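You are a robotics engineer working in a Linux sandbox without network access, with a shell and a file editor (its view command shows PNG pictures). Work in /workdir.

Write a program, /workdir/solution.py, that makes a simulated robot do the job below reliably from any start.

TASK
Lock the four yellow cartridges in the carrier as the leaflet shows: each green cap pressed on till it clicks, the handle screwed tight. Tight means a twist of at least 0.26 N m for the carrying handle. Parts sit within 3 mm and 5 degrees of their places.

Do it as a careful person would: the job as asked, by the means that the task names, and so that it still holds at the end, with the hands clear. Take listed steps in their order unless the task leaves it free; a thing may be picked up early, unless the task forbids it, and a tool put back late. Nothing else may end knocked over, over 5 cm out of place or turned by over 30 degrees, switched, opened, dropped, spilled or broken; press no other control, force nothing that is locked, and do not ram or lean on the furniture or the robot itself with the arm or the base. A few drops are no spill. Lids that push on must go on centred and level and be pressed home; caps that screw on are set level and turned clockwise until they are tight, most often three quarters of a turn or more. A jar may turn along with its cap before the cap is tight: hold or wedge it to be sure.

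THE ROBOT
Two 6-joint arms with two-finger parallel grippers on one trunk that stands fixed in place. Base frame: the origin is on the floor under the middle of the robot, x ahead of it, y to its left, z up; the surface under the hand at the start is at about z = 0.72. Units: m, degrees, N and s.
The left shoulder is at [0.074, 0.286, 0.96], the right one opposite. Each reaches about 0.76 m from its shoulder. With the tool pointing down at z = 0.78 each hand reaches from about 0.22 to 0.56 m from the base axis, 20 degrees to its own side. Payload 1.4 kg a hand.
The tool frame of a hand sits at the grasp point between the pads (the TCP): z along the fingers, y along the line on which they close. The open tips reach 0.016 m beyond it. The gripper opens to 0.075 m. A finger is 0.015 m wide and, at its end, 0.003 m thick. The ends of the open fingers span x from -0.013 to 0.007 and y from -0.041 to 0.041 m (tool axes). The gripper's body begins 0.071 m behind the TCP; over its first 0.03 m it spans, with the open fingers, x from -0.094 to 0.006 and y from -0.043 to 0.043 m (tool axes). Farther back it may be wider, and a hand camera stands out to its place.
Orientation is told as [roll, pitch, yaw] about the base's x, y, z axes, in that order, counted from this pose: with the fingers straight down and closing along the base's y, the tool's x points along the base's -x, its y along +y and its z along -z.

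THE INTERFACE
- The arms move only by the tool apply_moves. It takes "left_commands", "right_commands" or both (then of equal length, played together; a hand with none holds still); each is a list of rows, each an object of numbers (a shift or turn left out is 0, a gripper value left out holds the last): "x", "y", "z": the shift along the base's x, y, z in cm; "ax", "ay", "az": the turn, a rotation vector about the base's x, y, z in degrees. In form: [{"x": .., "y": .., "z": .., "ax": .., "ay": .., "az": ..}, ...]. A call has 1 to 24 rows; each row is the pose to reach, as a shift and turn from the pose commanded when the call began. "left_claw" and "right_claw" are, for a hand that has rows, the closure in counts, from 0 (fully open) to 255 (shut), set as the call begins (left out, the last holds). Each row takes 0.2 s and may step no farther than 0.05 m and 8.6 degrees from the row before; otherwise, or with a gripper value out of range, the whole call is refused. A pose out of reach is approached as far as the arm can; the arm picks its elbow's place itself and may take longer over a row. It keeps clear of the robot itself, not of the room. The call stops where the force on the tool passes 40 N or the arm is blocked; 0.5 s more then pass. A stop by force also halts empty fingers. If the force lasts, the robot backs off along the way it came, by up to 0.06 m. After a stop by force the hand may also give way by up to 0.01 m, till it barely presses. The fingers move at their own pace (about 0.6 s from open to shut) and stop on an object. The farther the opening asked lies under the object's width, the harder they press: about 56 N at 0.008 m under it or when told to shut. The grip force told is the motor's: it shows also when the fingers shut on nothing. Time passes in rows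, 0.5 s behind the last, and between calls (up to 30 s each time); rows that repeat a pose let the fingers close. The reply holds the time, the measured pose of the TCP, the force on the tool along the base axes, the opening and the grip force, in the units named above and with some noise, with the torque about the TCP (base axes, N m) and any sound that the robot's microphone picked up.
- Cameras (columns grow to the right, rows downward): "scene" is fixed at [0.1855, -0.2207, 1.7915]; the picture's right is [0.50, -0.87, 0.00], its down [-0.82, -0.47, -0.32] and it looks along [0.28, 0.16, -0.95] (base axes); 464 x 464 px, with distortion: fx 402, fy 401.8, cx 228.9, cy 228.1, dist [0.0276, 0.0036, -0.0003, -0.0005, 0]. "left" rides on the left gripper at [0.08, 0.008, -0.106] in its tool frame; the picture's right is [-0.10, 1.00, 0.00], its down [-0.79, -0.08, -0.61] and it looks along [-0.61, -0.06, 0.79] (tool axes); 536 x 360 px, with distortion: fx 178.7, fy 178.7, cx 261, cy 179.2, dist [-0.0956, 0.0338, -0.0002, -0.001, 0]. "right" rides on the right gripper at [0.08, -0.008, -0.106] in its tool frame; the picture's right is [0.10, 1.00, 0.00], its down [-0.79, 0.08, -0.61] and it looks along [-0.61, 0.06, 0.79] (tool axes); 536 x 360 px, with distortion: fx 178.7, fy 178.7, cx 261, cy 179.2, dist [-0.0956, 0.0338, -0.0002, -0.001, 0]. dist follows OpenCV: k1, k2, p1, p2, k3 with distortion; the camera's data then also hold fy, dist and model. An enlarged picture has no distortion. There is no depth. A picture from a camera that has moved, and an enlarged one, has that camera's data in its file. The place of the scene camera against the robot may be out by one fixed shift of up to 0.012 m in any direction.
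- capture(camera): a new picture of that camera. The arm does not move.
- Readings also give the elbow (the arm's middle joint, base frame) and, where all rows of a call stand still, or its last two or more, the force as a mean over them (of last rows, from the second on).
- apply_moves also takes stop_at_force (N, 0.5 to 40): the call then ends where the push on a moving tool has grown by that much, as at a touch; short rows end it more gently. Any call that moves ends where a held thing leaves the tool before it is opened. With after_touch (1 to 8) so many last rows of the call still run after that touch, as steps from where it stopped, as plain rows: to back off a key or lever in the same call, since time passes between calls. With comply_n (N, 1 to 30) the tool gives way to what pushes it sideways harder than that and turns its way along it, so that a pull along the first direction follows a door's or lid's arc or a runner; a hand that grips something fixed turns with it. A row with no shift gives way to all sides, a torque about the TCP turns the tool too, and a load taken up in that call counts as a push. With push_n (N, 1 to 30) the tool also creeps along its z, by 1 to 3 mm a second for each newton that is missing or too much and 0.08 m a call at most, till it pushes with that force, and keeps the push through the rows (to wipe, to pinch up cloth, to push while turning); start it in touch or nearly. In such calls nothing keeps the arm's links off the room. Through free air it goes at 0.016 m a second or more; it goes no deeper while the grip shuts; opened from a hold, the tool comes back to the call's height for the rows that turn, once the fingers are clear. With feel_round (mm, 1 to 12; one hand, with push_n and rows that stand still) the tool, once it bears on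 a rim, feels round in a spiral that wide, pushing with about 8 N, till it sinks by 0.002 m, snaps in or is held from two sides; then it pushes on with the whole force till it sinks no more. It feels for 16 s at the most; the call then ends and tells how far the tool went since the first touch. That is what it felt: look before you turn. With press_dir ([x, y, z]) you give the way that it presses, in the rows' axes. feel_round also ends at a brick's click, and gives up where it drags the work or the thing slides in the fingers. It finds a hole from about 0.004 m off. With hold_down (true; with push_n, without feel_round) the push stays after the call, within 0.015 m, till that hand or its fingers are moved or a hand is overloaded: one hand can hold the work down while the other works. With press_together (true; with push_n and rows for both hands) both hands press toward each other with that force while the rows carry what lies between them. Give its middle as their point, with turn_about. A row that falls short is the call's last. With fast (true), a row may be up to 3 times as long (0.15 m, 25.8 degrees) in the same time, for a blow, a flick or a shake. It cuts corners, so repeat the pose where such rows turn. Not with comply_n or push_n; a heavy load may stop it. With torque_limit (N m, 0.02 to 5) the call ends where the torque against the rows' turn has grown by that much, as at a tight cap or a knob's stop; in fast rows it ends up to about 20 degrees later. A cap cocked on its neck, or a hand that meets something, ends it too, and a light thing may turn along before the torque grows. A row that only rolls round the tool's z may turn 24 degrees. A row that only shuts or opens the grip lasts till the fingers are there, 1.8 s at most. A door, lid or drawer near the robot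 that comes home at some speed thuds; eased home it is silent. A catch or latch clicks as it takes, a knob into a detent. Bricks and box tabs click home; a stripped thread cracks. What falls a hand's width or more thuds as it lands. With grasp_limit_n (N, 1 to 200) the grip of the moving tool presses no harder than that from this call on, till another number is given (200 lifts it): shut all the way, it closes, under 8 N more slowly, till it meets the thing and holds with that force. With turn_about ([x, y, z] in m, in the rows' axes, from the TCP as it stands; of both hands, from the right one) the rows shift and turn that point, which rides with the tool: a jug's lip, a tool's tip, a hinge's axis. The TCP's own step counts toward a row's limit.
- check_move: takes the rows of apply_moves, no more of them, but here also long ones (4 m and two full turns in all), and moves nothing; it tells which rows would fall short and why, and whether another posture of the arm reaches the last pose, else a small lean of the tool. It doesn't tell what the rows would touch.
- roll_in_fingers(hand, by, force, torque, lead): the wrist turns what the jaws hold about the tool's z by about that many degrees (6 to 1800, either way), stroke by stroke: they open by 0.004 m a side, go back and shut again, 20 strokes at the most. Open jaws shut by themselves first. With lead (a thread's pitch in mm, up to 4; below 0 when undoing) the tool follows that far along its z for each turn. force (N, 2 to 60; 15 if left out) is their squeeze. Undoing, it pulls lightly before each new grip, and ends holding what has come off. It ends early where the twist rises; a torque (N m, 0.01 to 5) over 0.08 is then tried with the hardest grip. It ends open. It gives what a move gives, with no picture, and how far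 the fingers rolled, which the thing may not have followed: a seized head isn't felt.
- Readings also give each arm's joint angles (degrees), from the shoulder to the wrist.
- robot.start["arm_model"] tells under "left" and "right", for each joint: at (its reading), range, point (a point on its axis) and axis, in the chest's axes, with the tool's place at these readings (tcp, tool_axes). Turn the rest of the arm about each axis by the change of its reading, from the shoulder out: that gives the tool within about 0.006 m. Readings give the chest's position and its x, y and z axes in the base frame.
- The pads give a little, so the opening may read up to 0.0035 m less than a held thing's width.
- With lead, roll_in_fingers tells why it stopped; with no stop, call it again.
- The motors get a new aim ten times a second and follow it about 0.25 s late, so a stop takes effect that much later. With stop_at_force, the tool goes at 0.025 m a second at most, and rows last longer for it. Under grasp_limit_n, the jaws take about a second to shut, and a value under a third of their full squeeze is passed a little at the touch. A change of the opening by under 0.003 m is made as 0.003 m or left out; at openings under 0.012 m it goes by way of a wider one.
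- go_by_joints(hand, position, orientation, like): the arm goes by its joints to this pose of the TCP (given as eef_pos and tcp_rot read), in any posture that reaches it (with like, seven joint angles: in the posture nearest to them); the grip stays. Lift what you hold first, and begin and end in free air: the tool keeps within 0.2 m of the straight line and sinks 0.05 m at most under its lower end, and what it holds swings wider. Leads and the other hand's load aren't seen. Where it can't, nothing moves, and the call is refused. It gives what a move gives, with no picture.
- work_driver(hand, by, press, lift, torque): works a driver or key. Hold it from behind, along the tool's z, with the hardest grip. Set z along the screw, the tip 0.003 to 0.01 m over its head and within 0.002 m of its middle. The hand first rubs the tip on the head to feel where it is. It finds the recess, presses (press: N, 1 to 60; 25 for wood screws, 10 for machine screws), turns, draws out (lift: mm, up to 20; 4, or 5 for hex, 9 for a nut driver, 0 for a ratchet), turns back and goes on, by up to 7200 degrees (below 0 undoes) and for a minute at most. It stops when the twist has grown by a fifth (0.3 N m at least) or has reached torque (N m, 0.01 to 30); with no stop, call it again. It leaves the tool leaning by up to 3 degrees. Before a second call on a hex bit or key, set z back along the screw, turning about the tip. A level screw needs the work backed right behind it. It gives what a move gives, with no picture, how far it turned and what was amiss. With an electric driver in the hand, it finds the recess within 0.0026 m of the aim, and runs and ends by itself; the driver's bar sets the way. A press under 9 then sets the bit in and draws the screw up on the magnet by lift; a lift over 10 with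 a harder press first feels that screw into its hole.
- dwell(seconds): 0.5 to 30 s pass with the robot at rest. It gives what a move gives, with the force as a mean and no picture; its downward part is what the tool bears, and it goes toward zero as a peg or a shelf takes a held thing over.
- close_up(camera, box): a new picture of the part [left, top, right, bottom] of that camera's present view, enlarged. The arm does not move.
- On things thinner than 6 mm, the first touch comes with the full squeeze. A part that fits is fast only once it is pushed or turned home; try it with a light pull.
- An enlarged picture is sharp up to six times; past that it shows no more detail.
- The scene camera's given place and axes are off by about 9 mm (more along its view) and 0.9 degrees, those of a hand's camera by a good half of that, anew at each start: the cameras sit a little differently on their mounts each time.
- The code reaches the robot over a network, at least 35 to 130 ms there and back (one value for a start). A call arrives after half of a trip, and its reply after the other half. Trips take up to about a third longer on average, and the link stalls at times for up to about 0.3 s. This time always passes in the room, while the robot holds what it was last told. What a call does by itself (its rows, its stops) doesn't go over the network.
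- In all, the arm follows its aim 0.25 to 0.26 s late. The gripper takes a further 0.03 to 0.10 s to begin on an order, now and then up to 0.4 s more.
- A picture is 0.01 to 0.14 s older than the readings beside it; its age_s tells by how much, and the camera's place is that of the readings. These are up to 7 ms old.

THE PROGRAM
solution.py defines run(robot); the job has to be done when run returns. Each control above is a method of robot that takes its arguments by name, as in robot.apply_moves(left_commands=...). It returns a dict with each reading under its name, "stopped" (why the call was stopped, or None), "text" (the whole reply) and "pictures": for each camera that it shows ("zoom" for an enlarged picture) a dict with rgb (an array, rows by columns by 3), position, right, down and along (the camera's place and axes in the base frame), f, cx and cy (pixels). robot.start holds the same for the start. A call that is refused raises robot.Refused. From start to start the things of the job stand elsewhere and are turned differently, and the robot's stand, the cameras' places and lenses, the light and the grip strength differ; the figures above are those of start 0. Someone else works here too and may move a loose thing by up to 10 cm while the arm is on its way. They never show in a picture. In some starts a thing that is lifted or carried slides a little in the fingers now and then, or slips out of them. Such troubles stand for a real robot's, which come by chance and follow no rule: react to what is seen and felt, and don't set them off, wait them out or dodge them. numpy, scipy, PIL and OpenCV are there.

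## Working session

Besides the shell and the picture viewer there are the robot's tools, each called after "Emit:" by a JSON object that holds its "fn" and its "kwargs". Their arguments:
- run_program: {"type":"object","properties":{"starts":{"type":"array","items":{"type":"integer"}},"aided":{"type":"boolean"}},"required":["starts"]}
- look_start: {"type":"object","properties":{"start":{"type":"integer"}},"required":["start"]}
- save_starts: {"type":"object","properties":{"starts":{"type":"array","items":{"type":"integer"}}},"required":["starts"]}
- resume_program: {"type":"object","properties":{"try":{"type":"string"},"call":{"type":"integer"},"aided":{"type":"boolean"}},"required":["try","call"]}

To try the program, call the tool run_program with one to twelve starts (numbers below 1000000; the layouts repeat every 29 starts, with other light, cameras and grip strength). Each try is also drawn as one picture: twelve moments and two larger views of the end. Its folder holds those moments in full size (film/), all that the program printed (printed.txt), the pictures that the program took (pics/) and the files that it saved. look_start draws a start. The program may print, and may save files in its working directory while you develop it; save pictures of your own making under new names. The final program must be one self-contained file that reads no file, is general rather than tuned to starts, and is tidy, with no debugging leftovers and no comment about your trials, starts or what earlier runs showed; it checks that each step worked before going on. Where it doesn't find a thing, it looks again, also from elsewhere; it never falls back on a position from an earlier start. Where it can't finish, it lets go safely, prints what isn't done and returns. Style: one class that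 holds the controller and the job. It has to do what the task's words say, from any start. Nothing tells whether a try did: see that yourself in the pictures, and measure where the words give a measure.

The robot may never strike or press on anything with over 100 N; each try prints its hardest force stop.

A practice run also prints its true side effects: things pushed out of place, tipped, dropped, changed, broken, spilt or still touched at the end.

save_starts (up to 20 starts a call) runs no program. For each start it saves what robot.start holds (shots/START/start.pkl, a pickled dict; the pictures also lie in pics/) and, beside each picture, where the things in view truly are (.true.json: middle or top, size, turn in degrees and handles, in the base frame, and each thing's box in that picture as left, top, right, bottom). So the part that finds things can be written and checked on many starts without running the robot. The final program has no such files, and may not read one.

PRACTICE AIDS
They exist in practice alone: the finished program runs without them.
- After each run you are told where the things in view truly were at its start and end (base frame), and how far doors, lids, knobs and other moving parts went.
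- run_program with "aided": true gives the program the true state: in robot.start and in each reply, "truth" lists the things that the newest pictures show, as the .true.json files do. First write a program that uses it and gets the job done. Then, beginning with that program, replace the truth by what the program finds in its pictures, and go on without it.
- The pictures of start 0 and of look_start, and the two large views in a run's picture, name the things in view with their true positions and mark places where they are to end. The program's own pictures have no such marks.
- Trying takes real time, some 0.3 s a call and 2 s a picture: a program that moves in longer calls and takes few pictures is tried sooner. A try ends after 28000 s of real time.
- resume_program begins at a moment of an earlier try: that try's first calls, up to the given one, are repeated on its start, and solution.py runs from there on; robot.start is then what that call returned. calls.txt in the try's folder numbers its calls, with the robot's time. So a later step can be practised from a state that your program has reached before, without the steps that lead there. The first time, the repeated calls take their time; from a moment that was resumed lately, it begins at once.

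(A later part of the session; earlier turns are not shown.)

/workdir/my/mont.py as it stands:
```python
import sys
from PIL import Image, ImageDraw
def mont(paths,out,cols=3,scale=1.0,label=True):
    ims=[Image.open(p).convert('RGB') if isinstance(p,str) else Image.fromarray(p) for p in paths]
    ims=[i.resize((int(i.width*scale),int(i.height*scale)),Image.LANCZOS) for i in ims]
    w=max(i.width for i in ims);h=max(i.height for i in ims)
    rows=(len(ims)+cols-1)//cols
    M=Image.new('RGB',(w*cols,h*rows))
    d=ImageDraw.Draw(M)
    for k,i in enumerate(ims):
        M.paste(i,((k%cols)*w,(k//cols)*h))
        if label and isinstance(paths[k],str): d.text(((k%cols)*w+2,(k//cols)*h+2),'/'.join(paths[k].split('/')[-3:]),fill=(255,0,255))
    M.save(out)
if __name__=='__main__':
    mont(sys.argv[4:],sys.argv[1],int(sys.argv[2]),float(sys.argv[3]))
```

View /workdir/my/c.png

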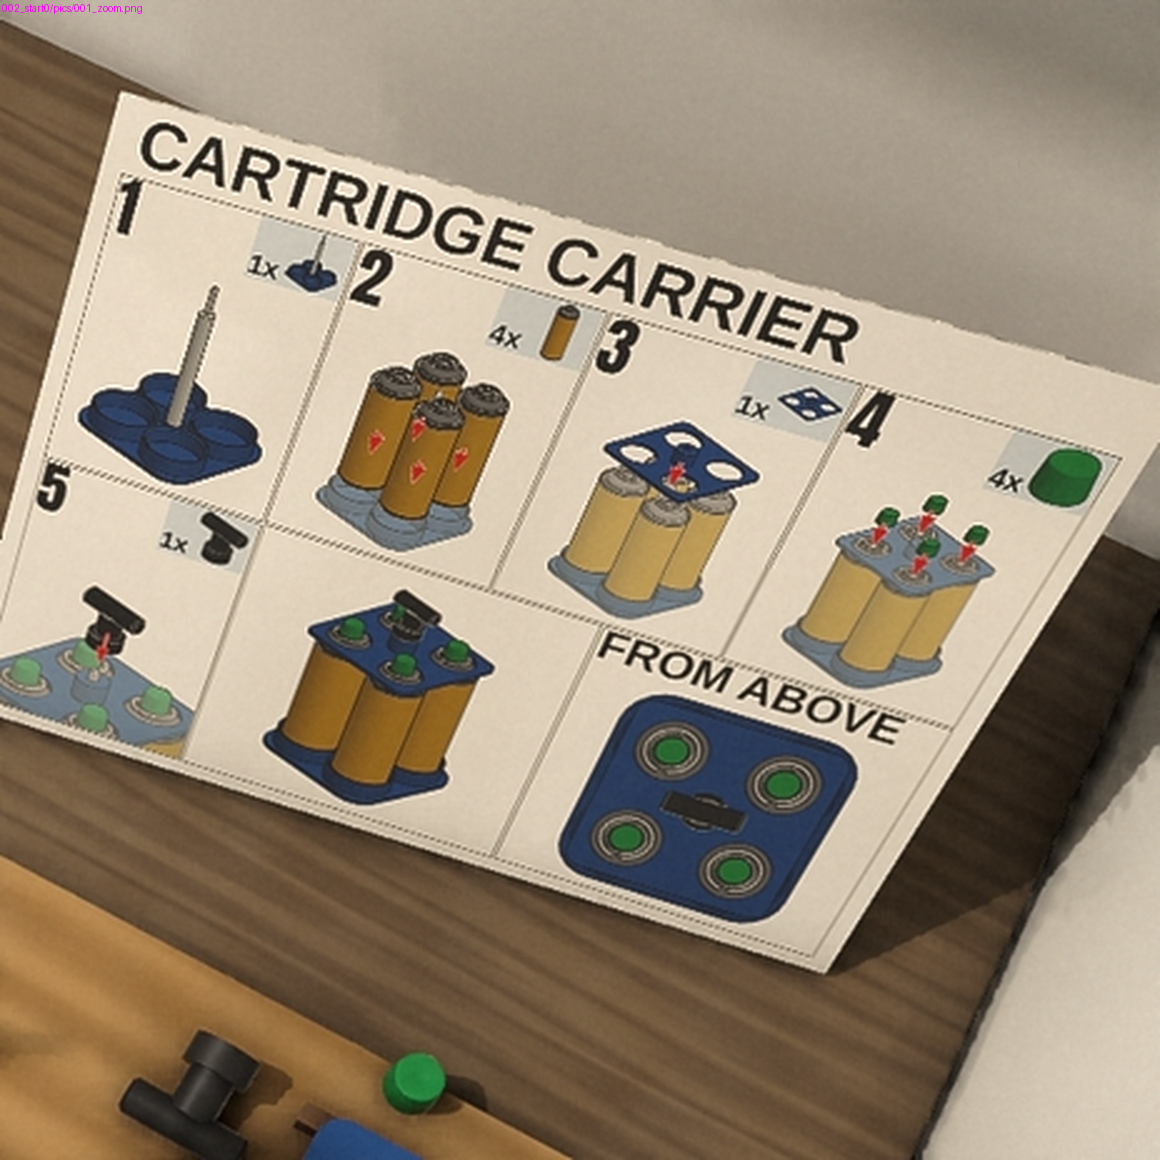

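View /workdir/my/a.png

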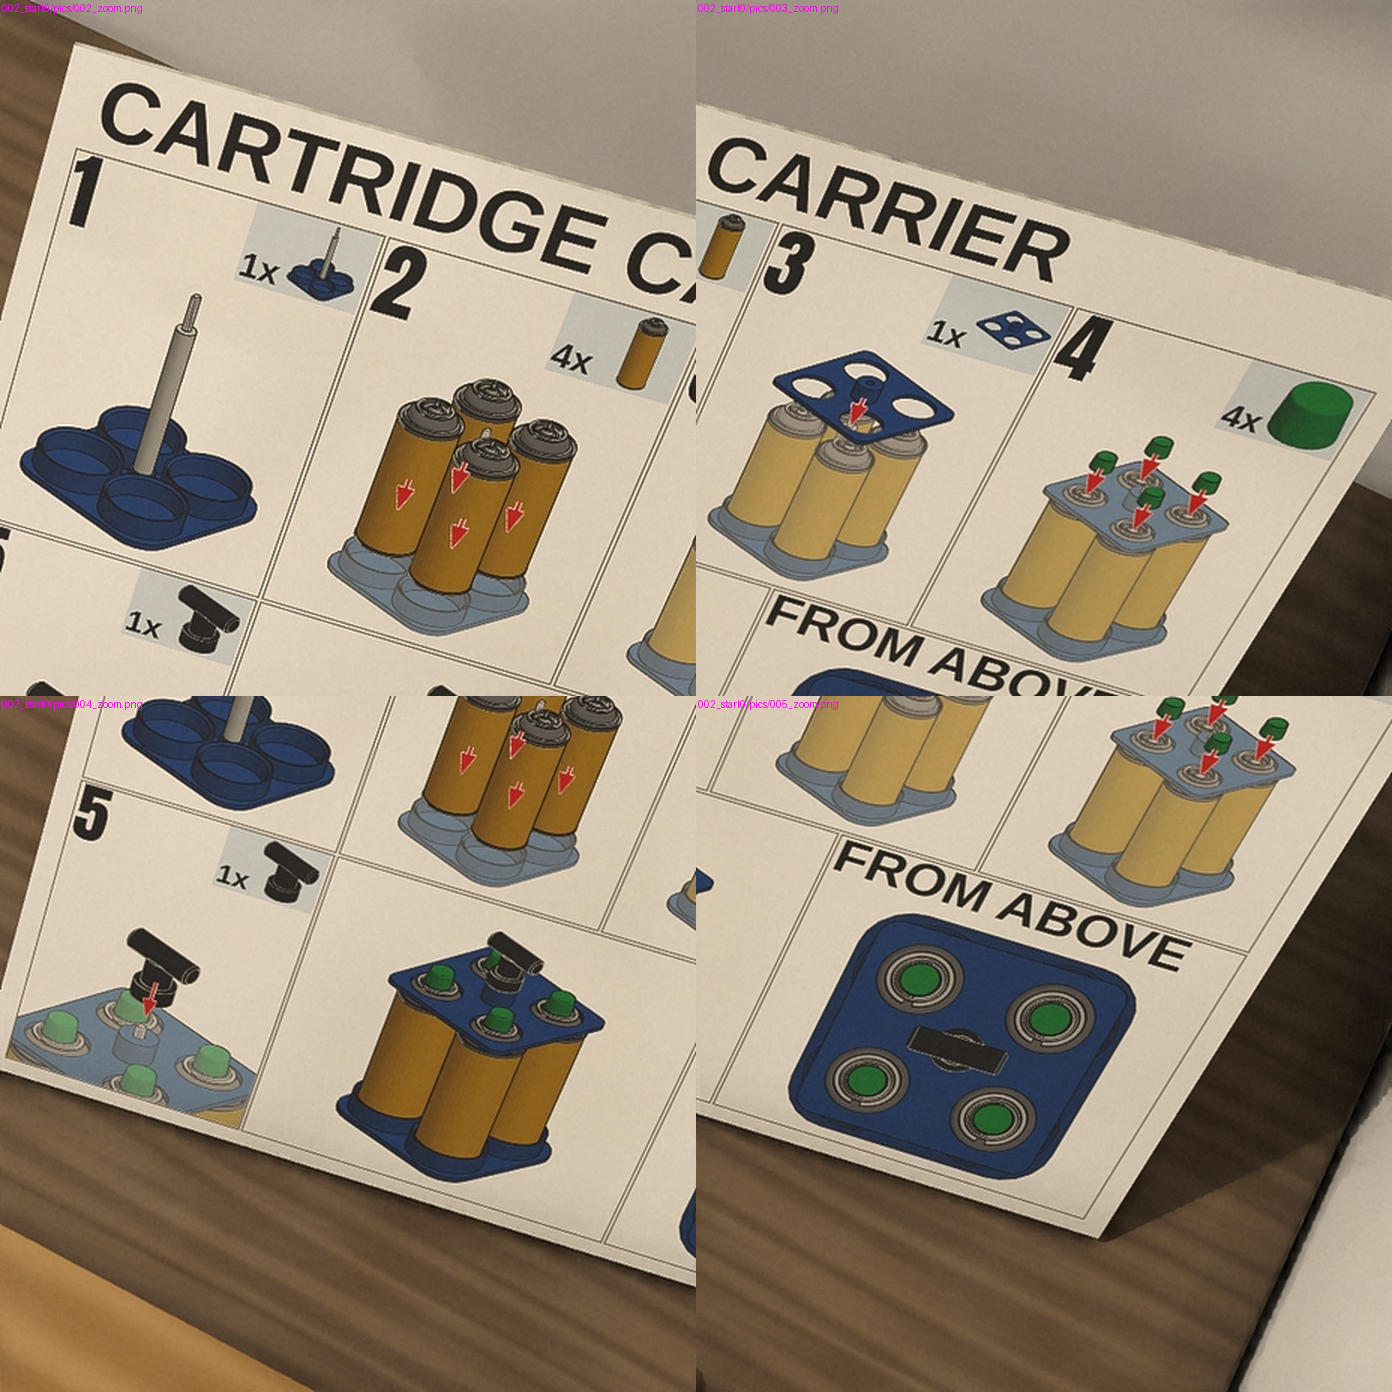

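View /workdir/my/b.png

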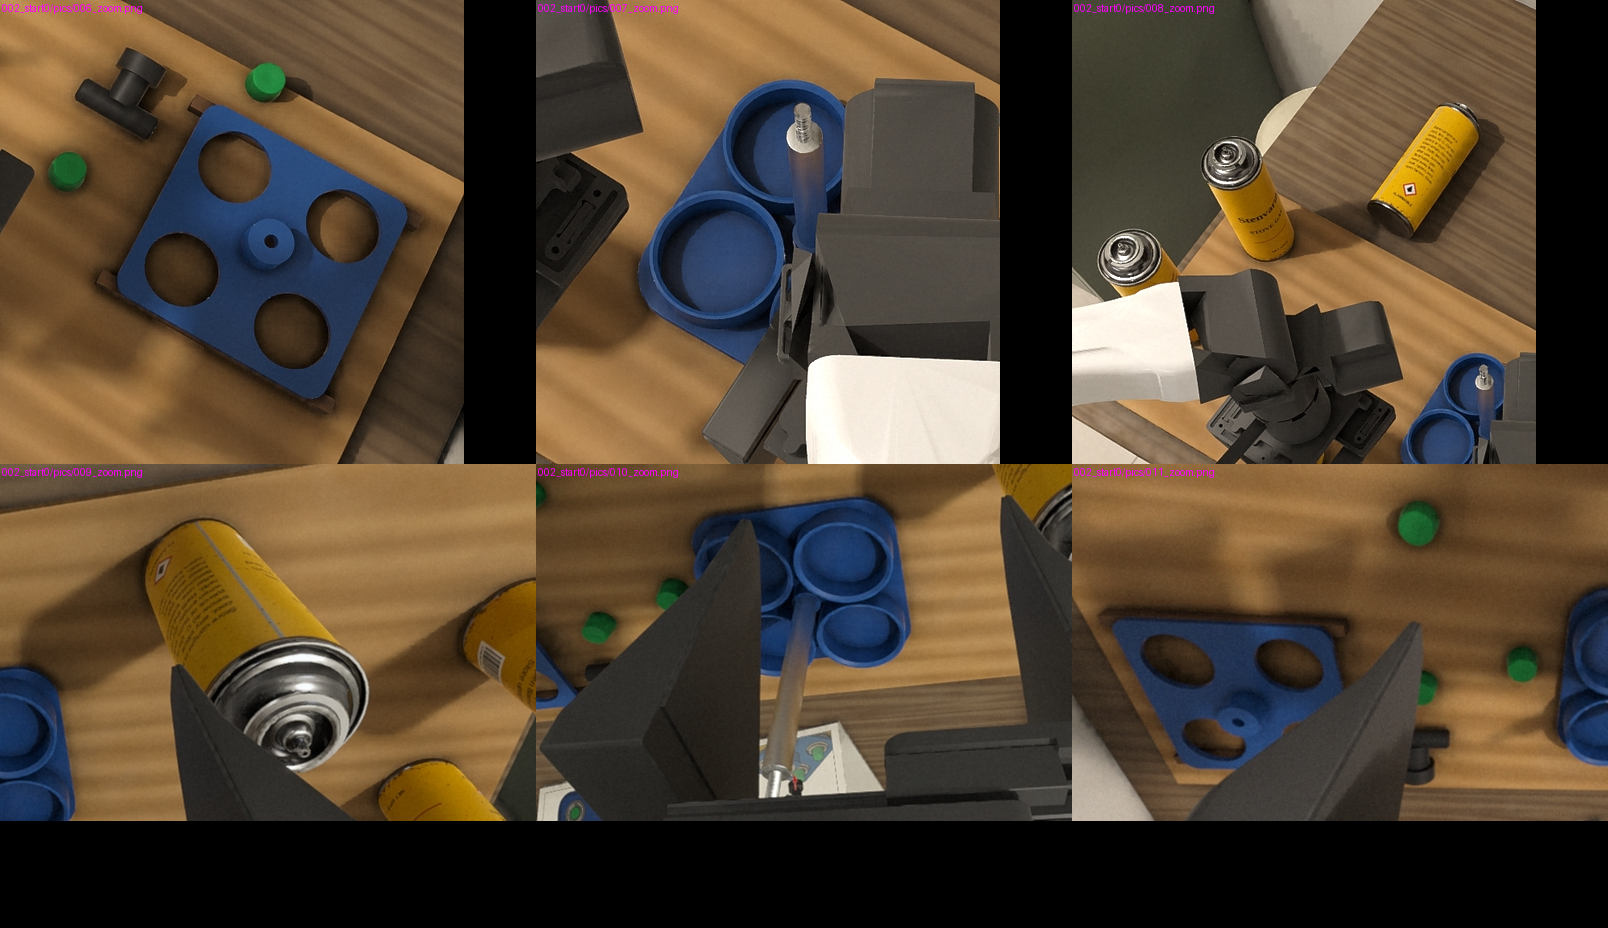

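```bash
cd /workdir; python3 - <<'E'
import json,pickle
for s in range(20):
    d={}
    for c in ['scene','left','right']:
        t=json.load(open(f'shots/{s}/pics/000_{c}.true.json'))
        if s==0 and c=='scene': print(t)
        for o in (t if isinstance(t,list) else t['things']):
            d[(o['name'],tuple(o['centre']))]=o
    st=pickle.load(open(f'shots/{s}/start.pkl','rb'))
    print('==',s,st['left_eef_pos'],st['right_eef_pos'],st['chest position'],st['pictures']['scene']['position'])
    for k,o in sorted(d.items()):
        print('   ',o['name'][:14].ljust(14),o['centre'],o['size'],o['yaw'],o['tilt'])
E
python3 my/mont.py my/a.png 4 0.9 $(for i in 0 1 2 3 4 5 6 7 8 9 10 11; do echo shots/$i/pics/000_scene.png; done)
```

```text
{'time_s': 0.0, 'things': [{'name': 'yellow gas cartridge', 'centre': [0.726, 0.217, 0.754], 'size': [0.066, 0.066, 0.191], 'yaw': 90.0, 'tilt': 90, 'foot_top_z': [0.708, 0.799], 'box': [167, 90, 217, 148]}, {'name': 'yellow gas cartridge', 'centre': [0.54, 0.343, 0.83], 'size': [0.066, 0.066, 0.191], 'yaw': -17.0, 'tilt': 0, 'foot_top_z': [0.735, 0.926], 'box': [95, 103, 137, 158]}, {'name': 'yellow gas cartridge', 'centre': [0.323, 0.152, 0.83], 'size': [0.066, 0.066, 0.191], 'yaw': 93.0, 'tilt': 0, 'foot_top_z': [0.735, 0.926], 'box': [127, 240, 150, 253]}, {'name': 'yellow gas cartridge', 'centre': [0.392, 0.368, 0.83], 'size': [0.066, 0.066, 0.191], 'yaw': -105.0, 'tilt': 0, 'foot_top_z': [0.735, 0.926], 'box': [51, 144, 96, 194]}, {'name': 'yoke plate', 'centre': [0.485, -0.365, 0.76], 'size': [0.15, 0.15, 0.026], 'yaw': -90.0, 'tilt': 0, 'foot_top_z': [0.747, 0.773], 'box': [300, 247, 375, 324]}, {'name': 'carrying handle', 'centre': [0.538, -0.238, 0.748], 'size': [0.058, 0.032, 0.049], 'yaw': -92.0, 'tilt': 103, 'foot_top_z':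 [0.726, 0.77], 'box': [289, 232, 313, 256]}, {'name': 'green stem cap', 'centre': [0.468, -0.229, 0.744], 'size': [0.025, 0.025, 0.018], 'yaw': 24.0, 'tilt': 0, 'foot_top_z': [0.735, 0.753], 'box': [282, 259, 292, 270]}, {'name': 'green stem cap', 'centre': [0.593, -0.318, 0.744], 'size': [0.025, 0.025, 0.018], 'yaw': -9.0, 'tilt': 0, 'foot_top_z': [0.735, 0.753], 'box': [333, 236, 344, 247]}, {'name': 'green stem cap', 'centre': [0.441, -0.147, 0.744], 'size': [0.025, 0.025, 0.018], 'yaw': 76.0, 'tilt': 0, 'foot_top_z': [0.735, 0.753]}, {'name': 'green stem cap', 'centre': [0.332, -0.22, 0.744], 'size': [0.025, 0.025, 0.018], 'yaw': -143.0, 'tilt': 0, 'foot_top_z': [0.735, 0.753], 'box': [259, 302, 264, 313]}, {'name': 'carrier base', 'centre': [0.455, -0.03, 0.843], 'size': [0.166, 0.166, 0.216], 'yaw': -90.0, 'tilt': 0, 'foot_top_z': [0.735, 0.951], 'box': [182, 197, 226, 259]}, {'name': 'cartridge board', 'centre': [0.435, -0.03, 0.733], 'size': [0.88, 0.33, 0.027], 'yaw': -90.0, 'tilt': 0, 'foot_top_z': [0.72, 0.747], 'box': [58, 128, 392, 383]}]}
== 0 [0.2663, 0.059, 0.9697] [0.2944, -0.1521, 0.969] [0.0001, 0.0001, 0.9601] [ 0.1855 -0.2207  1.7915]
    carrier base   [0.455, -0.03, 0.843] [0.166, 0.166, 0.216] -90.0 0
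    carrying handl [0.538, -0.238, 0.748] [0.058, 0.032, 0.049] -92.0 103
    cartridge boar [0.435, -0.03, 0.733] [0.88, 0.33, 0.027] -90.0 0
    green stem cap [0.332, -0.22, 0.744] [0.025, 0.025, 0.018] -143.0 0
    green stem cap [0.441, -0.147, 0.744] [0.025, 0.025, 0.018] 76.0 0
    green stem cap [0.468, -0.229, 0.744] [0.025, 0.025, 0.018] 24.0 0
    green stem cap [0.593, -0.318, 0.744] [0.025, 0.025, 0.018] -9.0 0
    yellow gas car [0.323, 0.152, 0.83] [0.066, 0.066, 0.191] 93.0 0
    yellow gas car [0.392, 0.368, 0.83] [0.066, 0.066, 0.191] -105.0 0
    yellow gas car [0.54, 0.343, 0.83] [0.066, 0.066, 0.191] -17.0 0
    yellow gas car [0.726, 0.217, 0.754] [0.066, 0.066, 0.191] 90.0 90
    yoke plate     [0.485, -0.365, 0.76] [0.15, 0.15, 0.026] -90.0 0
== 1 [0.2734, 0.4433, 1.0049] [0.2997, -0.1472, 1.0039] [-0.0002, 0.0, 0.9602] [-0.0045 -0.0786  2.1426]
    carrier base   [0.405, -0.03, 0.843] [0.166, 0.166, 0.216] -90.0 0
    carrying handl [0.287, -0.256, 0.748] [0.058, 0.032, 0.049] 90.0 103
    cartridge boar [0.385, -0.03, 0.733] [0.88, 0.33, 0.027] -90.0 0
    green stem cap [0.226, -0.277, 0.744] [0.025, 0.025, 0.018] 87.0 0
    green stem cap [0.261, -0.126, 0.744] [0.025, 0.025, 0.018] 140.0 0
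    green stem cap [0.373, 0.091, 0.744] [0.025, 0.025, 0.018] -106.0 0
    green stem cap [0.432, -0.253, 0.744] [0.025, 0.025, 0.018] 86.0 0
    yellow gas car [0.31, 0.242, 0.83] [0.066, 0.066, 0.191] 38.0 0
    yellow gas car [0.363, 0.381, 0.83] [0.066, 0.066, 0.191] 31.0 0
    yellow gas car [0.501, 0.267, 0.83] [0.066, 0.066, 0.191] 170.0 0
    yellow gas car [0.68, 0.094, 0.753] [0.066, 0.066, 0.191] 90.0 90
    yoke plate     [0.435, -0.365, 0.76] [0.15, 0.15, 0.026] -90.0 0
== 2 [0.2999, 0.3963, 0.9674] [0.2906, -0.2672, 1.0121] [0.0001, -0.0001, 0.9601] [0.1524 0.2076 1.7623]
    carrier base   [0.405, -0.08, 0.843] [0.166, 0.166, 0.216] -90.0 0
    carrier leafle [0.678, -0.256, 0.853] [0.42, 0.193, 0.265] -93.0 0
    carrying handl [0.545, 0.036, 0.748] [0.058, 0.032, 0.049] 63.0 104
    cartridge boar [0.385, -0.08, 0.733] [0.88, 0.33, 0.027] -90.0 0
    green stem cap [0.227, -0.092, 0.744] [0.025, 0.025, 0.018] -167.0 0
    green stem cap [0.264, -0.2, 0.744] [0.025, 0.025, 0.018] -80.0 0
    green stem cap [0.41, -0.267, 0.744] [0.025, 0.025, 0.018] -39.0 0
    green stem cap [0.498, -0.278, 0.744] [0.025, 0.025, 0.018] 106.0 0
    yellow gas car [0.256, 0.215, 0.83] [0.066, 0.066, 0.191] 7.0 0
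    yellow gas car [0.352, 0.071, 0.83] [0.066, 0.066, 0.191] 49.0 0
    yellow gas car [0.48, 0.326, 0.83] [0.066, 0.066, 0.191] -61.0 0
    yellow gas car [0.515, 0.147, 0.83] [0.066, 0.066, 0.191] 89.0 0
    yoke plate     [0.435, -0.415, 0.76] [0.15, 0.15, 0.026] -90.0 0
== 3 [0.3373, 0.2082, 0.9696] [0.3213, -0.0911, 0.9683] [-0.0001, 0.0001, 0.9602] [0.0274 0.0138 1.4644]
    carrier base   [0.355, 0.02, 0.843] [0.166, 0.166, 0.216] -90.0 0
    carrier leafle [0.66, -0.196, 0.853] [0.42, 0.193, 0.265] -87.0 0
    carrying handl [0.226, -0.124, 0.748] [0.058, 0.032, 0.049] -31.0 103
    cartridge boar [0.335, 0.02, 0.733] [0.88, 0.33, 0.027] -90.0 0
    green stem cap [0.221, -0.008, 0.744] [0.025, 0.025, 0.018] 3.0 0
    green stem cap [0.408, -0.101, 0.744] [0.025, 0.025, 0.018] 99.0 0
    green stem cap [0.469, -0.032, 0.744] [0.025, 0.025, 0.018] -167.0 0
    green stem cap [0.482, -0.193, 0.744] [0.025, 0.025, 0.018] -154.0 0
    yellow gas car [0.225, 0.193, 0.83] [0.066, 0.066, 0.191] 166.0 0
    yellow gas car [0.326, 0.439, 0.83] [0.066, 0.066, 0.191] -110.0 0
    yellow gas car [0.468, 0.114, 0.768] [0.066, 0.066, 0.191] 74.0 90
    yellow gas car [0.481, 0.422, 0.83] [0.066, 0.066, 0.191] -8.0 0
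    yoke plate     [0.385, -0.315, 0.76] [0.15, 0.15, 0.026] -90.0 0
== 4 [0.2744, 0.4465, 0.9683] [0.3735, -0.1968, 0.9688] [-0.0002, -0.0001, 0.96] [-0.0588  0.5432  1.9246]
    carrier base   [0.455, 0.02, 0.843] [0.166, 0.166, 0.216] -90.0 0
    carrier leafle [0.76, -0.183, 0.853] [0.42, 0.193, 0.265] -84.0 0
    carrying handl [0.298, -0.168, 0.748] [0.058, 0.032, 0.049] 161.0 103
    cartridge boar [0.435, 0.02, 0.733] [0.88, 0.33, 0.027] -90.0 0
    green stem cap [0.278, -0.113, 0.744] [0.025, 0.025, 0.018] 177.0 0
    green stem cap [0.362, -0.115, 0.744] [0.025, 0.025, 0.018] 39.0 0
    green stem cap [0.507, -0.193, 0.744] [0.025, 0.025, 0.018] 179.0 0
    green stem cap [0.593, -0.25, 0.744] [0.025, 0.025, 0.018] 30.0 0
    yellow gas car [0.306, 0.188, 0.83] [0.066, 0.066, 0.191] -156.0 0
    yellow gas car [0.436, 0.161, 0.83] [0.066, 0.066, 0.191] 179.0 0
    yellow gas car [0.734, 0.135, 0.753] [0.066, 0.066, 0.191] 92.0 90
    yellow gas car [0.739, 0.259, 0.753] [0.066, 0.066, 0.191] 93.0 90
    yoke plate     [0.485, -0.315, 0.76] [0.15, 0.15, 0.026] -90.0 0
== 5 [0.2602, 0.4693, 0.9672] [0.301, -0.1441, 0.9694] [-0.0002, -0.0, 0.9599] [-0.0493  0.1605  2.1627]
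    carrier base   [0.505, 0.02, 0.843] [0.166, 0.166, 0.216] -90.0 0
    carrying handl [0.375, -0.207, 0.748] [0.058, 0.032, 0.049] 58.0 103
    cartridge boar [0.485, 0.02, 0.733] [0.88, 0.33, 0.027] -90.0 0
    green stem cap [0.35, 0.0, 0.744] [0.025, 0.025, 0.018] 56.0 0
    green stem cap [0.516, -0.168, 0.744] [0.025, 0.025, 0.018] -164.0 0
    green stem cap [0.628, 0.035, 0.744] [0.025, 0.025, 0.018] 154.0 0
    green stem cap [0.635, -0.103, 0.744] [0.025, 0.025, 0.018] 106.0 0
    yellow gas car [0.351, 0.203, 0.83] [0.066, 0.066, 0.191] -4.0 0
    yellow gas car [0.468, 0.186, 0.83] [0.066, 0.066, 0.191] -60.0 0
    yellow gas car [0.555, 0.307, 0.83] [0.066, 0.066, 0.191] -131.0 0
    yellow gas car [0.606, 0.417, 0.83] [0.066, 0.066, 0.191] -50.0 0
    yoke plate     [0.535, -0.315, 0.76] [0.15, 0.15, 0.026] -90.0 0
== 6 [0.2668, 0.4599, 1.0039] [0.2899, -0.1663, 1.0168] [-0.0001, 0.0002, 0.9602] [-0.8569  1.3214  2.1644]
    carrier base   [0.405, -0.03, 0.843] [0.166, 0.166, 0.216] -90.0 0
    carrying handl [0.43, 0.104, 0.748] [0.058, 0.032, 0.049] -139.0 103
    cartridge boar [0.385, -0.03, 0.733] [0.88, 0.33, 0.027] -90.0 0
    green stem cap [0.266, 0.007, 0.744] [0.025, 0.025, 0.018] -11.0 0
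    green stem cap [0.322, -0.143, 0.744] [0.025, 0.025, 0.018] -174.0 0
    green stem cap [0.524, -0.144, 0.744] [0.025, 0.025, 0.018] 129.0 0
    green stem cap [0.527, -0.03, 0.744] [0.025, 0.025, 0.018] 179.0 0
    yellow gas car [0.315, 0.14, 0.83] [0.066, 0.066, 0.191] -12.0 0
    yellow gas car [0.433, 0.376, 0.83] [0.066, 0.066, 0.191] 125.0 0
    yellow gas car [0.523, 0.207, 0.83] [0.066, 0.066, 0.191] 46.0 0
    yellow gas car [0.686, 0.34, 0.753] [0.066, 0.066, 0.191] -93.0 90
    yoke plate     [0.435, -0.365, 0.76] [0.15, 0.15, 0.026] -90.0 0
== 7 [0.315, 0.1106, 0.9697] [0.3132, -0.1159, 0.9691] [-0.0002, 0.0001, 0.96] [-0.0107  0.7999  1.2144]
    carrier base   [0.455, -0.03, 0.843] [0.166, 0.166, 0.216] -90.0 0
    carrying handl [0.322, -0.185, 0.748] [0.058, 0.032, 0.049] 170.0 103
    cartridge boar [0.435, -0.03, 0.733] [0.88, 0.33, 0.027] -90.0 0
    green stem cap [0.289, -0.25, 0.744] [0.025, 0.025, 0.018] -54.0 0
    green stem cap [0.309, -0.104, 0.744] [0.025, 0.025, 0.018] 107.0 0
    green stem cap [0.509, -0.228, 0.744] [0.025, 0.025, 0.018] 155.0 0
    green stem cap [0.568, -0.182, 0.744] [0.025, 0.025, 0.018] 51.0 0
    yellow gas car [0.313, 0.054, 0.83] [0.066, 0.066, 0.191] -16.0 0
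    yellow gas car [0.341, 0.273, 0.83] [0.066, 0.066, 0.191] 8.0 0
    yellow gas car [0.469, 0.35, 0.83] [0.066, 0.066, 0.191] -122.0 0
    yellow gas car [0.514, 0.243, 0.83] [0.066, 0.066, 0.191] 177.0 0
    yoke plate     [0.485, -0.365, 0.76] [0.15, 0.15, 0.026] -90.0 0
== 8 [0.2755, 0.4402, 0.9675] [0.3084, -0.3001, 0.9679] [0.0001, 0.0, 0.96] [-0.0505 -0.0172  2.1663]
    carrier base   [0.355, 0.02, 0.843] [0.166, 0.166, 0.216] -90.0 0
    carrier leafle [0.68, -0.171, 0.853] [0.42, 0.193, 0.265] -81.0 0
    carrying handl [0.476, -0.166, 0.748] [0.058, 0.032, 0.049] 178.0 103
    cartridge boar [0.335, 0.02, 0.733] [0.88, 0.33, 0.027] -90.0 0
    green stem cap [0.179, -0.263, 0.744] [0.025, 0.025, 0.018] -92.0 0
    green stem cap [0.27, -0.16, 0.744] [0.025, 0.025, 0.018] 38.0 0
    green stem cap [0.355, -0.205, 0.744] [0.025, 0.025, 0.018] 145.0 0
    green stem cap [0.396, -0.094, 0.744] [0.025, 0.025, 0.018] -126.0 0
    yellow gas car [0.207, 0.139, 0.83] [0.066, 0.066, 0.191] 110.0 0
    yellow gas car [0.289, 0.365, 0.83] [0.066, 0.066, 0.191] 122.0 0
    yellow gas car [0.39, 0.202, 0.83] [0.066, 0.066, 0.191] 152.0 0
    yellow gas car [0.467, 0.336, 0.83] [0.066, 0.066, 0.191] 179.0 0
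    yoke plate     [0.385, -0.315, 0.76] [0.15, 0.15, 0.026] -90.0 0
== 9 [0.3294, 0.2107, 0.9685] [0.2682, -0.0653, 0.9692] [0.0, -0.0002, 0.9602] [-0.0881  0.8603  1.0623]
    carrier base   [0.405, 0.02, 0.843] [0.166, 0.166, 0.216] -90.0 0
    carrying handl [0.512, 0.152, 0.748] [0.058, 0.032, 0.049] 37.0 103
    cartridge boar [0.385, 0.02, 0.733] [0.88, 0.33, 0.027] -90.0 0
    green stem cap [0.336, -0.193, 0.744] [0.025, 0.025, 0.018] -170.0 0
    green stem cap [0.46, -0.097, 0.744] [0.025, 0.025, 0.018] 129.0 0
    green stem cap [0.504, -0.169, 0.744] [0.025, 0.025, 0.018] -112.0 0
    green stem cap [0.533, 0.079, 0.744] [0.025, 0.025, 0.018] -3.0 0
    yellow gas car [0.273, 0.087, 0.83] [0.066, 0.066, 0.191] 93.0 0
    yellow gas car [0.353, 0.374, 0.83] [0.066, 0.066, 0.191] 14.0 0
    yellow gas car [0.459, 0.445, 0.83] [0.066, 0.066, 0.191] 100.0 0
    yellow gas car [0.5, 0.242, 0.83] [0.066, 0.066, 0.191] -143.0 0
    yoke plate     [0.435, -0.315, 0.76] [0.15, 0.15, 0.026] -90.0 0
== 10 [0.2746, 0.0071, 0.97] [0.2835, -0.2745, 0.9689] [-0.0002, -0.0, 0.9598] [ 0.1206 -0.228   1.8322]
    carrier base   [0.405, -0.08, 0.843] [0.166, 0.166, 0.216] -90.0 0
    carrier leafle [0.681, -0.33, 0.853] [0.42, 0.193, 0.265] -90.0 0
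    carrying handl [0.478, -0.203, 0.748] [0.058, 0.032, 0.049] 12.0 103
    cartridge boar [0.385, -0.08, 0.733] [0.88, 0.33, 0.027] -90.0 0
    green stem cap [0.242, -0.258, 0.744] [0.025, 0.025, 0.018] -101.0 0
    green stem cap [0.285, -0.236, 0.744] [0.025, 0.025, 0.018] -100.0 0
    green stem cap [0.405, -0.292, 0.744] [0.025, 0.025, 0.018] -138.0 0
    green stem cap [0.522, -0.103, 0.744] [0.025, 0.025, 0.018] -114.0 0
    yellow gas car [0.262, -0.109, 0.83] [0.066, 0.066, 0.191] -86.0 0
    yellow gas car [0.382, 0.206, 0.83] [0.066, 0.066, 0.191] -60.0 0
    yellow gas car [0.504, 0.116, 0.83] [0.066, 0.066, 0.191] -110.0 0
    yellow gas car [0.543, 0.268, 0.83] [0.066, 0.066, 0.191] 83.0 0
    yoke plate     [0.435, -0.415, 0.76] [0.15, 0.15, 0.026] -90.0 0
== 11 [0.3469, 0.1895, 0.9692] [0.3213, -0.097, 0.969] [-0.0001, -0.0, 0.9601] [3.5500e-02 1.0000e-04 1.4704e+00]
    carrier base   [0.455, -0.03, 0.843] [0.166, 0.166, 0.216] -90.0 0
    carrying handl [0.457, -0.224, 0.748] [0.058, 0.032, 0.049] -102.0 103
    cartridge boar [0.435, -0.03, 0.733] [0.88, 0.33, 0.027] -90.0 0
    green stem cap [0.436, -0.161, 0.744] [0.025, 0.025, 0.018] 6.0 0
    green stem cap [0.526, 0.085, 0.744] [0.025, 0.025, 0.018] 18.0 0
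    green stem cap [0.542, -0.205, 0.744] [0.025, 0.025, 0.018] -158.0 0
    green stem cap [0.594, 0.017, 0.744] [0.025, 0.025, 0.018] 120.0 0
    yellow gas car [0.312, 0.172, 0.83] [0.066, 0.066, 0.191] -95.0 0
    yellow gas car [0.345, 0.29, 0.83] [0.066, 0.066, 0.191] -70.0 0
    yellow gas car [0.449, 0.163, 0.83] [0.066, 0.066, 0.191] 25.0 0
    yellow gas car [0.544, 0.288, 0.83] [0.066, 0.066, 0.191] -171.0 0
    yoke plate     [0.485, -0.365, 0.76] [0.15, 0.15, 0.026] -90.0 0
== 12 [0.2699, 0.0386, 0.9698] [0.2931, -0.2652, 0.9692] [-0.0, -0.0, 0.96] [0.1211 0.0186 1.7794]
    carrier base   [0.405, -0.03, 0.843] [0.166, 0.166, 0.216] -90.0 0
    carrying handl [0.379, -0.188, 0.748] [0.058, 0.032, 0.049] 31.0 103
    cartridge boar [0.385, -0.03, 0.733] [0.88, 0.33, 0.027] -90.0 0
    green stem cap [0.297, -0.15, 0.744] [0.025, 0.025, 0.018] -52.0 0
    green stem cap [0.492, -0.149, 0.744] [0.025, 0.025, 0.018] 60.0 0
    green stem cap [0.498, -0.25, 0.744] [0.025, 0.025, 0.018] -135.0 0
    green stem cap [0.545, -0.355, 0.744] [0.025, 0.025, 0.018] 8.0 0
    yellow gas car [0.26, -0.03, 0.83] [0.066, 0.066, 0.191] 25.0 0
    yellow gas car [0.275, 0.126, 0.83] [0.066, 0.066, 0.191] -149.0 0
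    yellow gas car [0.408, 0.143, 0.83] [0.066, 0.066, 0.191] 20.0 0
    yellow gas car [0.436, 0.385, 0.83] [0.066, 0.066, 0.191] 70.0 0
    yoke plate     [0.435, -0.365, 0.76] [0.15, 0.15, 0.026] -90.0 0
== 13 [0.3026, 0.1402, 0.9894] [0.2563, -0.0869, 1.0069] [0.0, 0.0001, 0.96] [0.051  0.3448 2.0892]
    carrier base   [0.405, 0.02, 0.843] [0.166, 0.166, 0.216] -90.0 0
    carrying handl [0.567, -0.03, 0.739] [0.058, 0.032, 0.049] 86.0 133
    cartridge boar [0.385, 0.02, 0.733] [0.88, 0.33, 0.027] -90.0 0
    green stem cap [0.334, -0.098, 0.744] [0.025, 0.025, 0.018] 48.0 0
    green stem cap [0.421, -0.141, 0.744] [0.025, 0.025, 0.018] 29.0 0
    green stem cap [0.532, -0.205, 0.744] [0.025, 0.025, 0.018] -12.0 0
    green stem cap [0.545, 0.091, 0.744] [0.025, 0.025, 0.018] 25.0 0
    yellow gas car [0.295, 0.185, 0.83] [0.066, 0.066, 0.191] 118.0 0
    yellow gas car [0.345, 0.293, 0.83] [0.066, 0.066, 0.191] 109.0 0
    yellow gas car [0.37, 0.412, 0.83] [0.066, 0.066, 0.191] -50.0 0
    yellow gas car [0.447, 0.19, 0.83] [0.066, 0.066, 0.191] -62.0 0
    yoke plate     [0.435, -0.315, 0.76] [0.15, 0.15, 0.026] -90.0 0
== 14 [0.2921, 0.4139, 0.9667] [0.3214, -0.285, 1.0074] [-0.0002, 0.0001, 0.9601] [0.0707 0.1679 1.7751]
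    carrier base   [0.355, -0.08, 0.843] [0.166, 0.166, 0.216] -90.0 0
    carrier leafle [0.686, -0.26, 0.853] [0.42, 0.193, 0.265] -101.0 0
    carrying handl [0.512, 0.017, 0.739] [0.058, 0.032, 0.049] 66.0 133
    cartridge boar [0.335, -0.08, 0.733] [0.88, 0.33, 0.027] -90.0 0
    green stem cap [0.202, -0.196, 0.744] [0.025, 0.025, 0.018] 150.0 0
    green stem cap [0.209, 0.024, 0.744] [0.025, 0.025, 0.018] 3.0 0
    green stem cap [0.287, -0.218, 0.744] [0.025, 0.025, 0.018] 37.0 0
    green stem cap [0.496, -0.096, 0.744] [0.025, 0.025, 0.018] 25.0 0
    yellow gas car [0.21, 0.145, 0.83] [0.066, 0.066, 0.191] -64.0 0
    yellow gas car [0.321, 0.106, 0.83] [0.066, 0.066, 0.191] 24.0 0
    yellow gas car [0.393, 0.235, 0.83] [0.066, 0.066, 0.191] 9.0 0
    yellow gas car [0.451, 0.116, 0.83] [0.066, 0.066, 0.191] -34.0 0
    yoke plate     [0.385, -0.415, 0.76] [0.15, 0.15, 0.026] -90.0 0
== 15 [0.2628, 0.4629, 0.9671] [0.3063, -0.1362, 0.9691] [0.0, 0.0001, 0.9601] [-0.0751 -0.0375  2.0784]
    carrier base   [0.505, 0.02, 0.843] [0.166, 0.166, 0.216] -90.0 0
    carrying handl [0.346, -0.176, 0.748] [0.058, 0.032, 0.049] 90.0 103
    cartridge boar [0.485, 0.02, 0.733] [0.88, 0.33, 0.027] -90.0 0
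    green stem cap [0.41, -0.2, 0.744] [0.025, 0.025, 0.018] 81.0 0
    green stem cap [0.492, 0.149, 0.744] [0.025, 0.025, 0.018] -145.0 0
    green stem cap [0.62, -0.068, 0.744] [0.025, 0.025, 0.018] 4.0 0
    green stem cap [0.697, 0.068, 0.729] [0.025, 0.025, 0.018] 99.0 180
    yellow gas car [0.38, 0.174, 0.83] [0.066, 0.066, 0.191] 19.0 0
    yellow gas car [0.458, 0.278, 0.83] [0.066, 0.066, 0.191] -153.0 0
    yellow gas car [0.578, 0.16, 0.83] [0.066, 0.066, 0.191] -23.0 0
    yellow gas car [0.617, 0.277, 0.83] [0.066, 0.066, 0.191] -10.0 0
    yoke plate     [0.535, -0.315, 0.76] [0.15, 0.15, 0.026] -90.0 0
== 16 [0.3085, 0.1383, 0.9926] [0.2625, -0.0698, 0.9693] [0.0001, 0.0, 0.9602] [-0.085   0.0873  2.1555]
    carrier base   [0.455, 0.02, 0.843] [0.166, 0.166, 0.216] -90.0 0
    carrying handl [0.519, -0.19, 0.748] [0.058, 0.032, 0.049] -121.0 103
    cartridge boar [0.435, 0.02, 0.733] [0.88, 0.33, 0.027] -90.0 0
    green stem cap [0.279, -0.15, 0.744] [0.025, 0.025, 0.018] 49.0 0
    green stem cap [0.318, 0.069, 0.744] [0.025, 0.025, 0.018] 52.0 0
    green stem cap [0.574, -0.165, 0.744] [0.025, 0.025, 0.018] -173.0 0
    green stem cap [0.596, 0.07, 0.744] [0.025, 0.025, 0.018] -131.0 0
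    yellow gas car [0.334, 0.341, 0.83] [0.066, 0.066, 0.191] -119.0 0
    yellow gas car [0.336, 0.174, 0.83] [0.066, 0.066, 0.191] 95.0 0
    yellow gas car [0.526, 0.397, 0.83] [0.066, 0.066, 0.191] -24.0 0
    yellow gas car [0.529, 0.266, 0.83] [0.066, 0.066, 0.191] -120.0 0
    yoke plate     [0.485, -0.315, 0.76] [0.15, 0.15, 0.026] -90.0 0
== 17 [0.2731, 0.0216, 0.9698] [0.2948, -0.2619, 0.9689] [0.0001, -0.0002, 0.96] [-0.3779  0.4779  1.2721]
    carrier base   [0.405, -0.03, 0.843] [0.166, 0.166, 0.216] -90.0 0
    carrying handl [0.534, -0.156, 0.748] [0.058, 0.032, 0.049] -74.0 103
    cartridge boar [0.385, -0.03, 0.733] [0.88, 0.33, 0.027] -90.0 0
    green stem cap [0.242, -0.231, 0.744] [0.025, 0.025, 0.018] -172.0 0
    green stem cap [0.385, -0.152, 0.744] [0.025, 0.025, 0.018] -136.0 0
    green stem cap [0.413, -0.197, 0.744] [0.025, 0.025, 0.018] 84.0 0
    green stem cap [0.498, -0.227, 0.744] [0.025, 0.025, 0.018] -148.0 0
    yellow gas car [0.267, -0.005, 0.83] [0.066, 0.066, 0.191] -100.0 0
    yellow gas car [0.29, 0.127, 0.83] [0.066, 0.066, 0.191] -55.0 0
    yellow gas car [0.37, 0.323, 0.83] [0.066, 0.066, 0.191] 62.0 0
    yellow gas car [0.479, 0.206, 0.83] [0.066, 0.066, 0.191] 33.0 0
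    yoke plate     [0.435, -0.365, 0.76] [0.15, 0.15, 0.026] -90.0 0
== 18 [0.2696, 0.052, 0.9693] [0.2984, -0.1493, 0.9692] [-0.0001, 0.0002, 0.9598] [0.0359 0.0031 1.4709]
    carrier base   [0.455, -0.03, 0.843] [0.166, 0.166, 0.216] -90.0 0
    carrying handl [0.501, -0.214, 0.748] [0.058, 0.032, 0.049] -10.0 103
    cartridge boar [0.435, -0.03, 0.733] [0.88, 0.33, 0.027] -90.0 0
    green stem cap [0.318, -0.225, 0.744] [0.025, 0.025, 0.018] -99.0 0
    green stem cap [0.338, -0.133, 0.744] [0.025, 0.025, 0.018] 146.0 0
    green stem cap [0.412, -0.223, 0.744] [0.025, 0.025, 0.018] -69.0 0
    green stem cap [0.574, -0.251, 0.744] [0.025, 0.025, 0.018] -86.0 0
    yellow gas car [0.314, 0.185, 0.83] [0.066, 0.066, 0.191] 113.0 0
    yellow gas car [0.433, 0.214, 0.83] [0.066, 0.066, 0.191] -55.0 0
    yellow gas car [0.456, 0.371, 0.83] [0.066, 0.066, 0.191] -59.0 0
    yellow gas car [0.577, 0.315, 0.83] [0.066, 0.066, 0.191] -154.0 0
    yoke plate     [0.485, -0.365, 0.76] [0.15, 0.15, 0.026] -90.0 0
== 19 [0.2608, 0.4632, 0.9674] [0.2541, -0.0967, 1.0191] [0.0001, -0.0001, 0.9601] [0.1771 0.1596 1.7857]
    carrier base   [0.455, -0.03, 0.843] [0.166, 0.166, 0.216] -90.0 0
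    carrying handl [0.285, -0.197, 0.748] [0.058, 0.032, 0.049] -89.0 103
    cartridge boar [0.435, -0.03, 0.733] [0.88, 0.33, 0.027] -90.0 0
    green stem cap [0.321, -0.104, 0.744] [0.025, 0.025, 0.018] -10.0 0
    green stem cap [0.41, -0.178, 0.744] [0.025, 0.025, 0.018] 127.0 0
    green stem cap [0.442, -0.247, 0.744] [0.025, 0.025, 0.018] 39.0 0
    green stem cap [0.517, 0.111, 0.744] [0.025, 0.025, 0.018] 105.0 0
    yellow gas car [0.412, 0.273, 0.83] [0.066, 0.066, 0.191] -4.0 0
    yellow gas car [0.418, 0.372, 0.83] [0.066, 0.066, 0.191] -135.0 0
    yellow gas car [0.582, 0.108, 0.83] [0.066, 0.066, 0.191] -94.0 0
    yellow gas car [0.738, 0.234, 0.753] [0.066, 0.066, 0.191] -92.0 90
    yoke plate     [0.485, -0.365, 0.76] [0.15, 0.15, 0.026] -90.0 0
```

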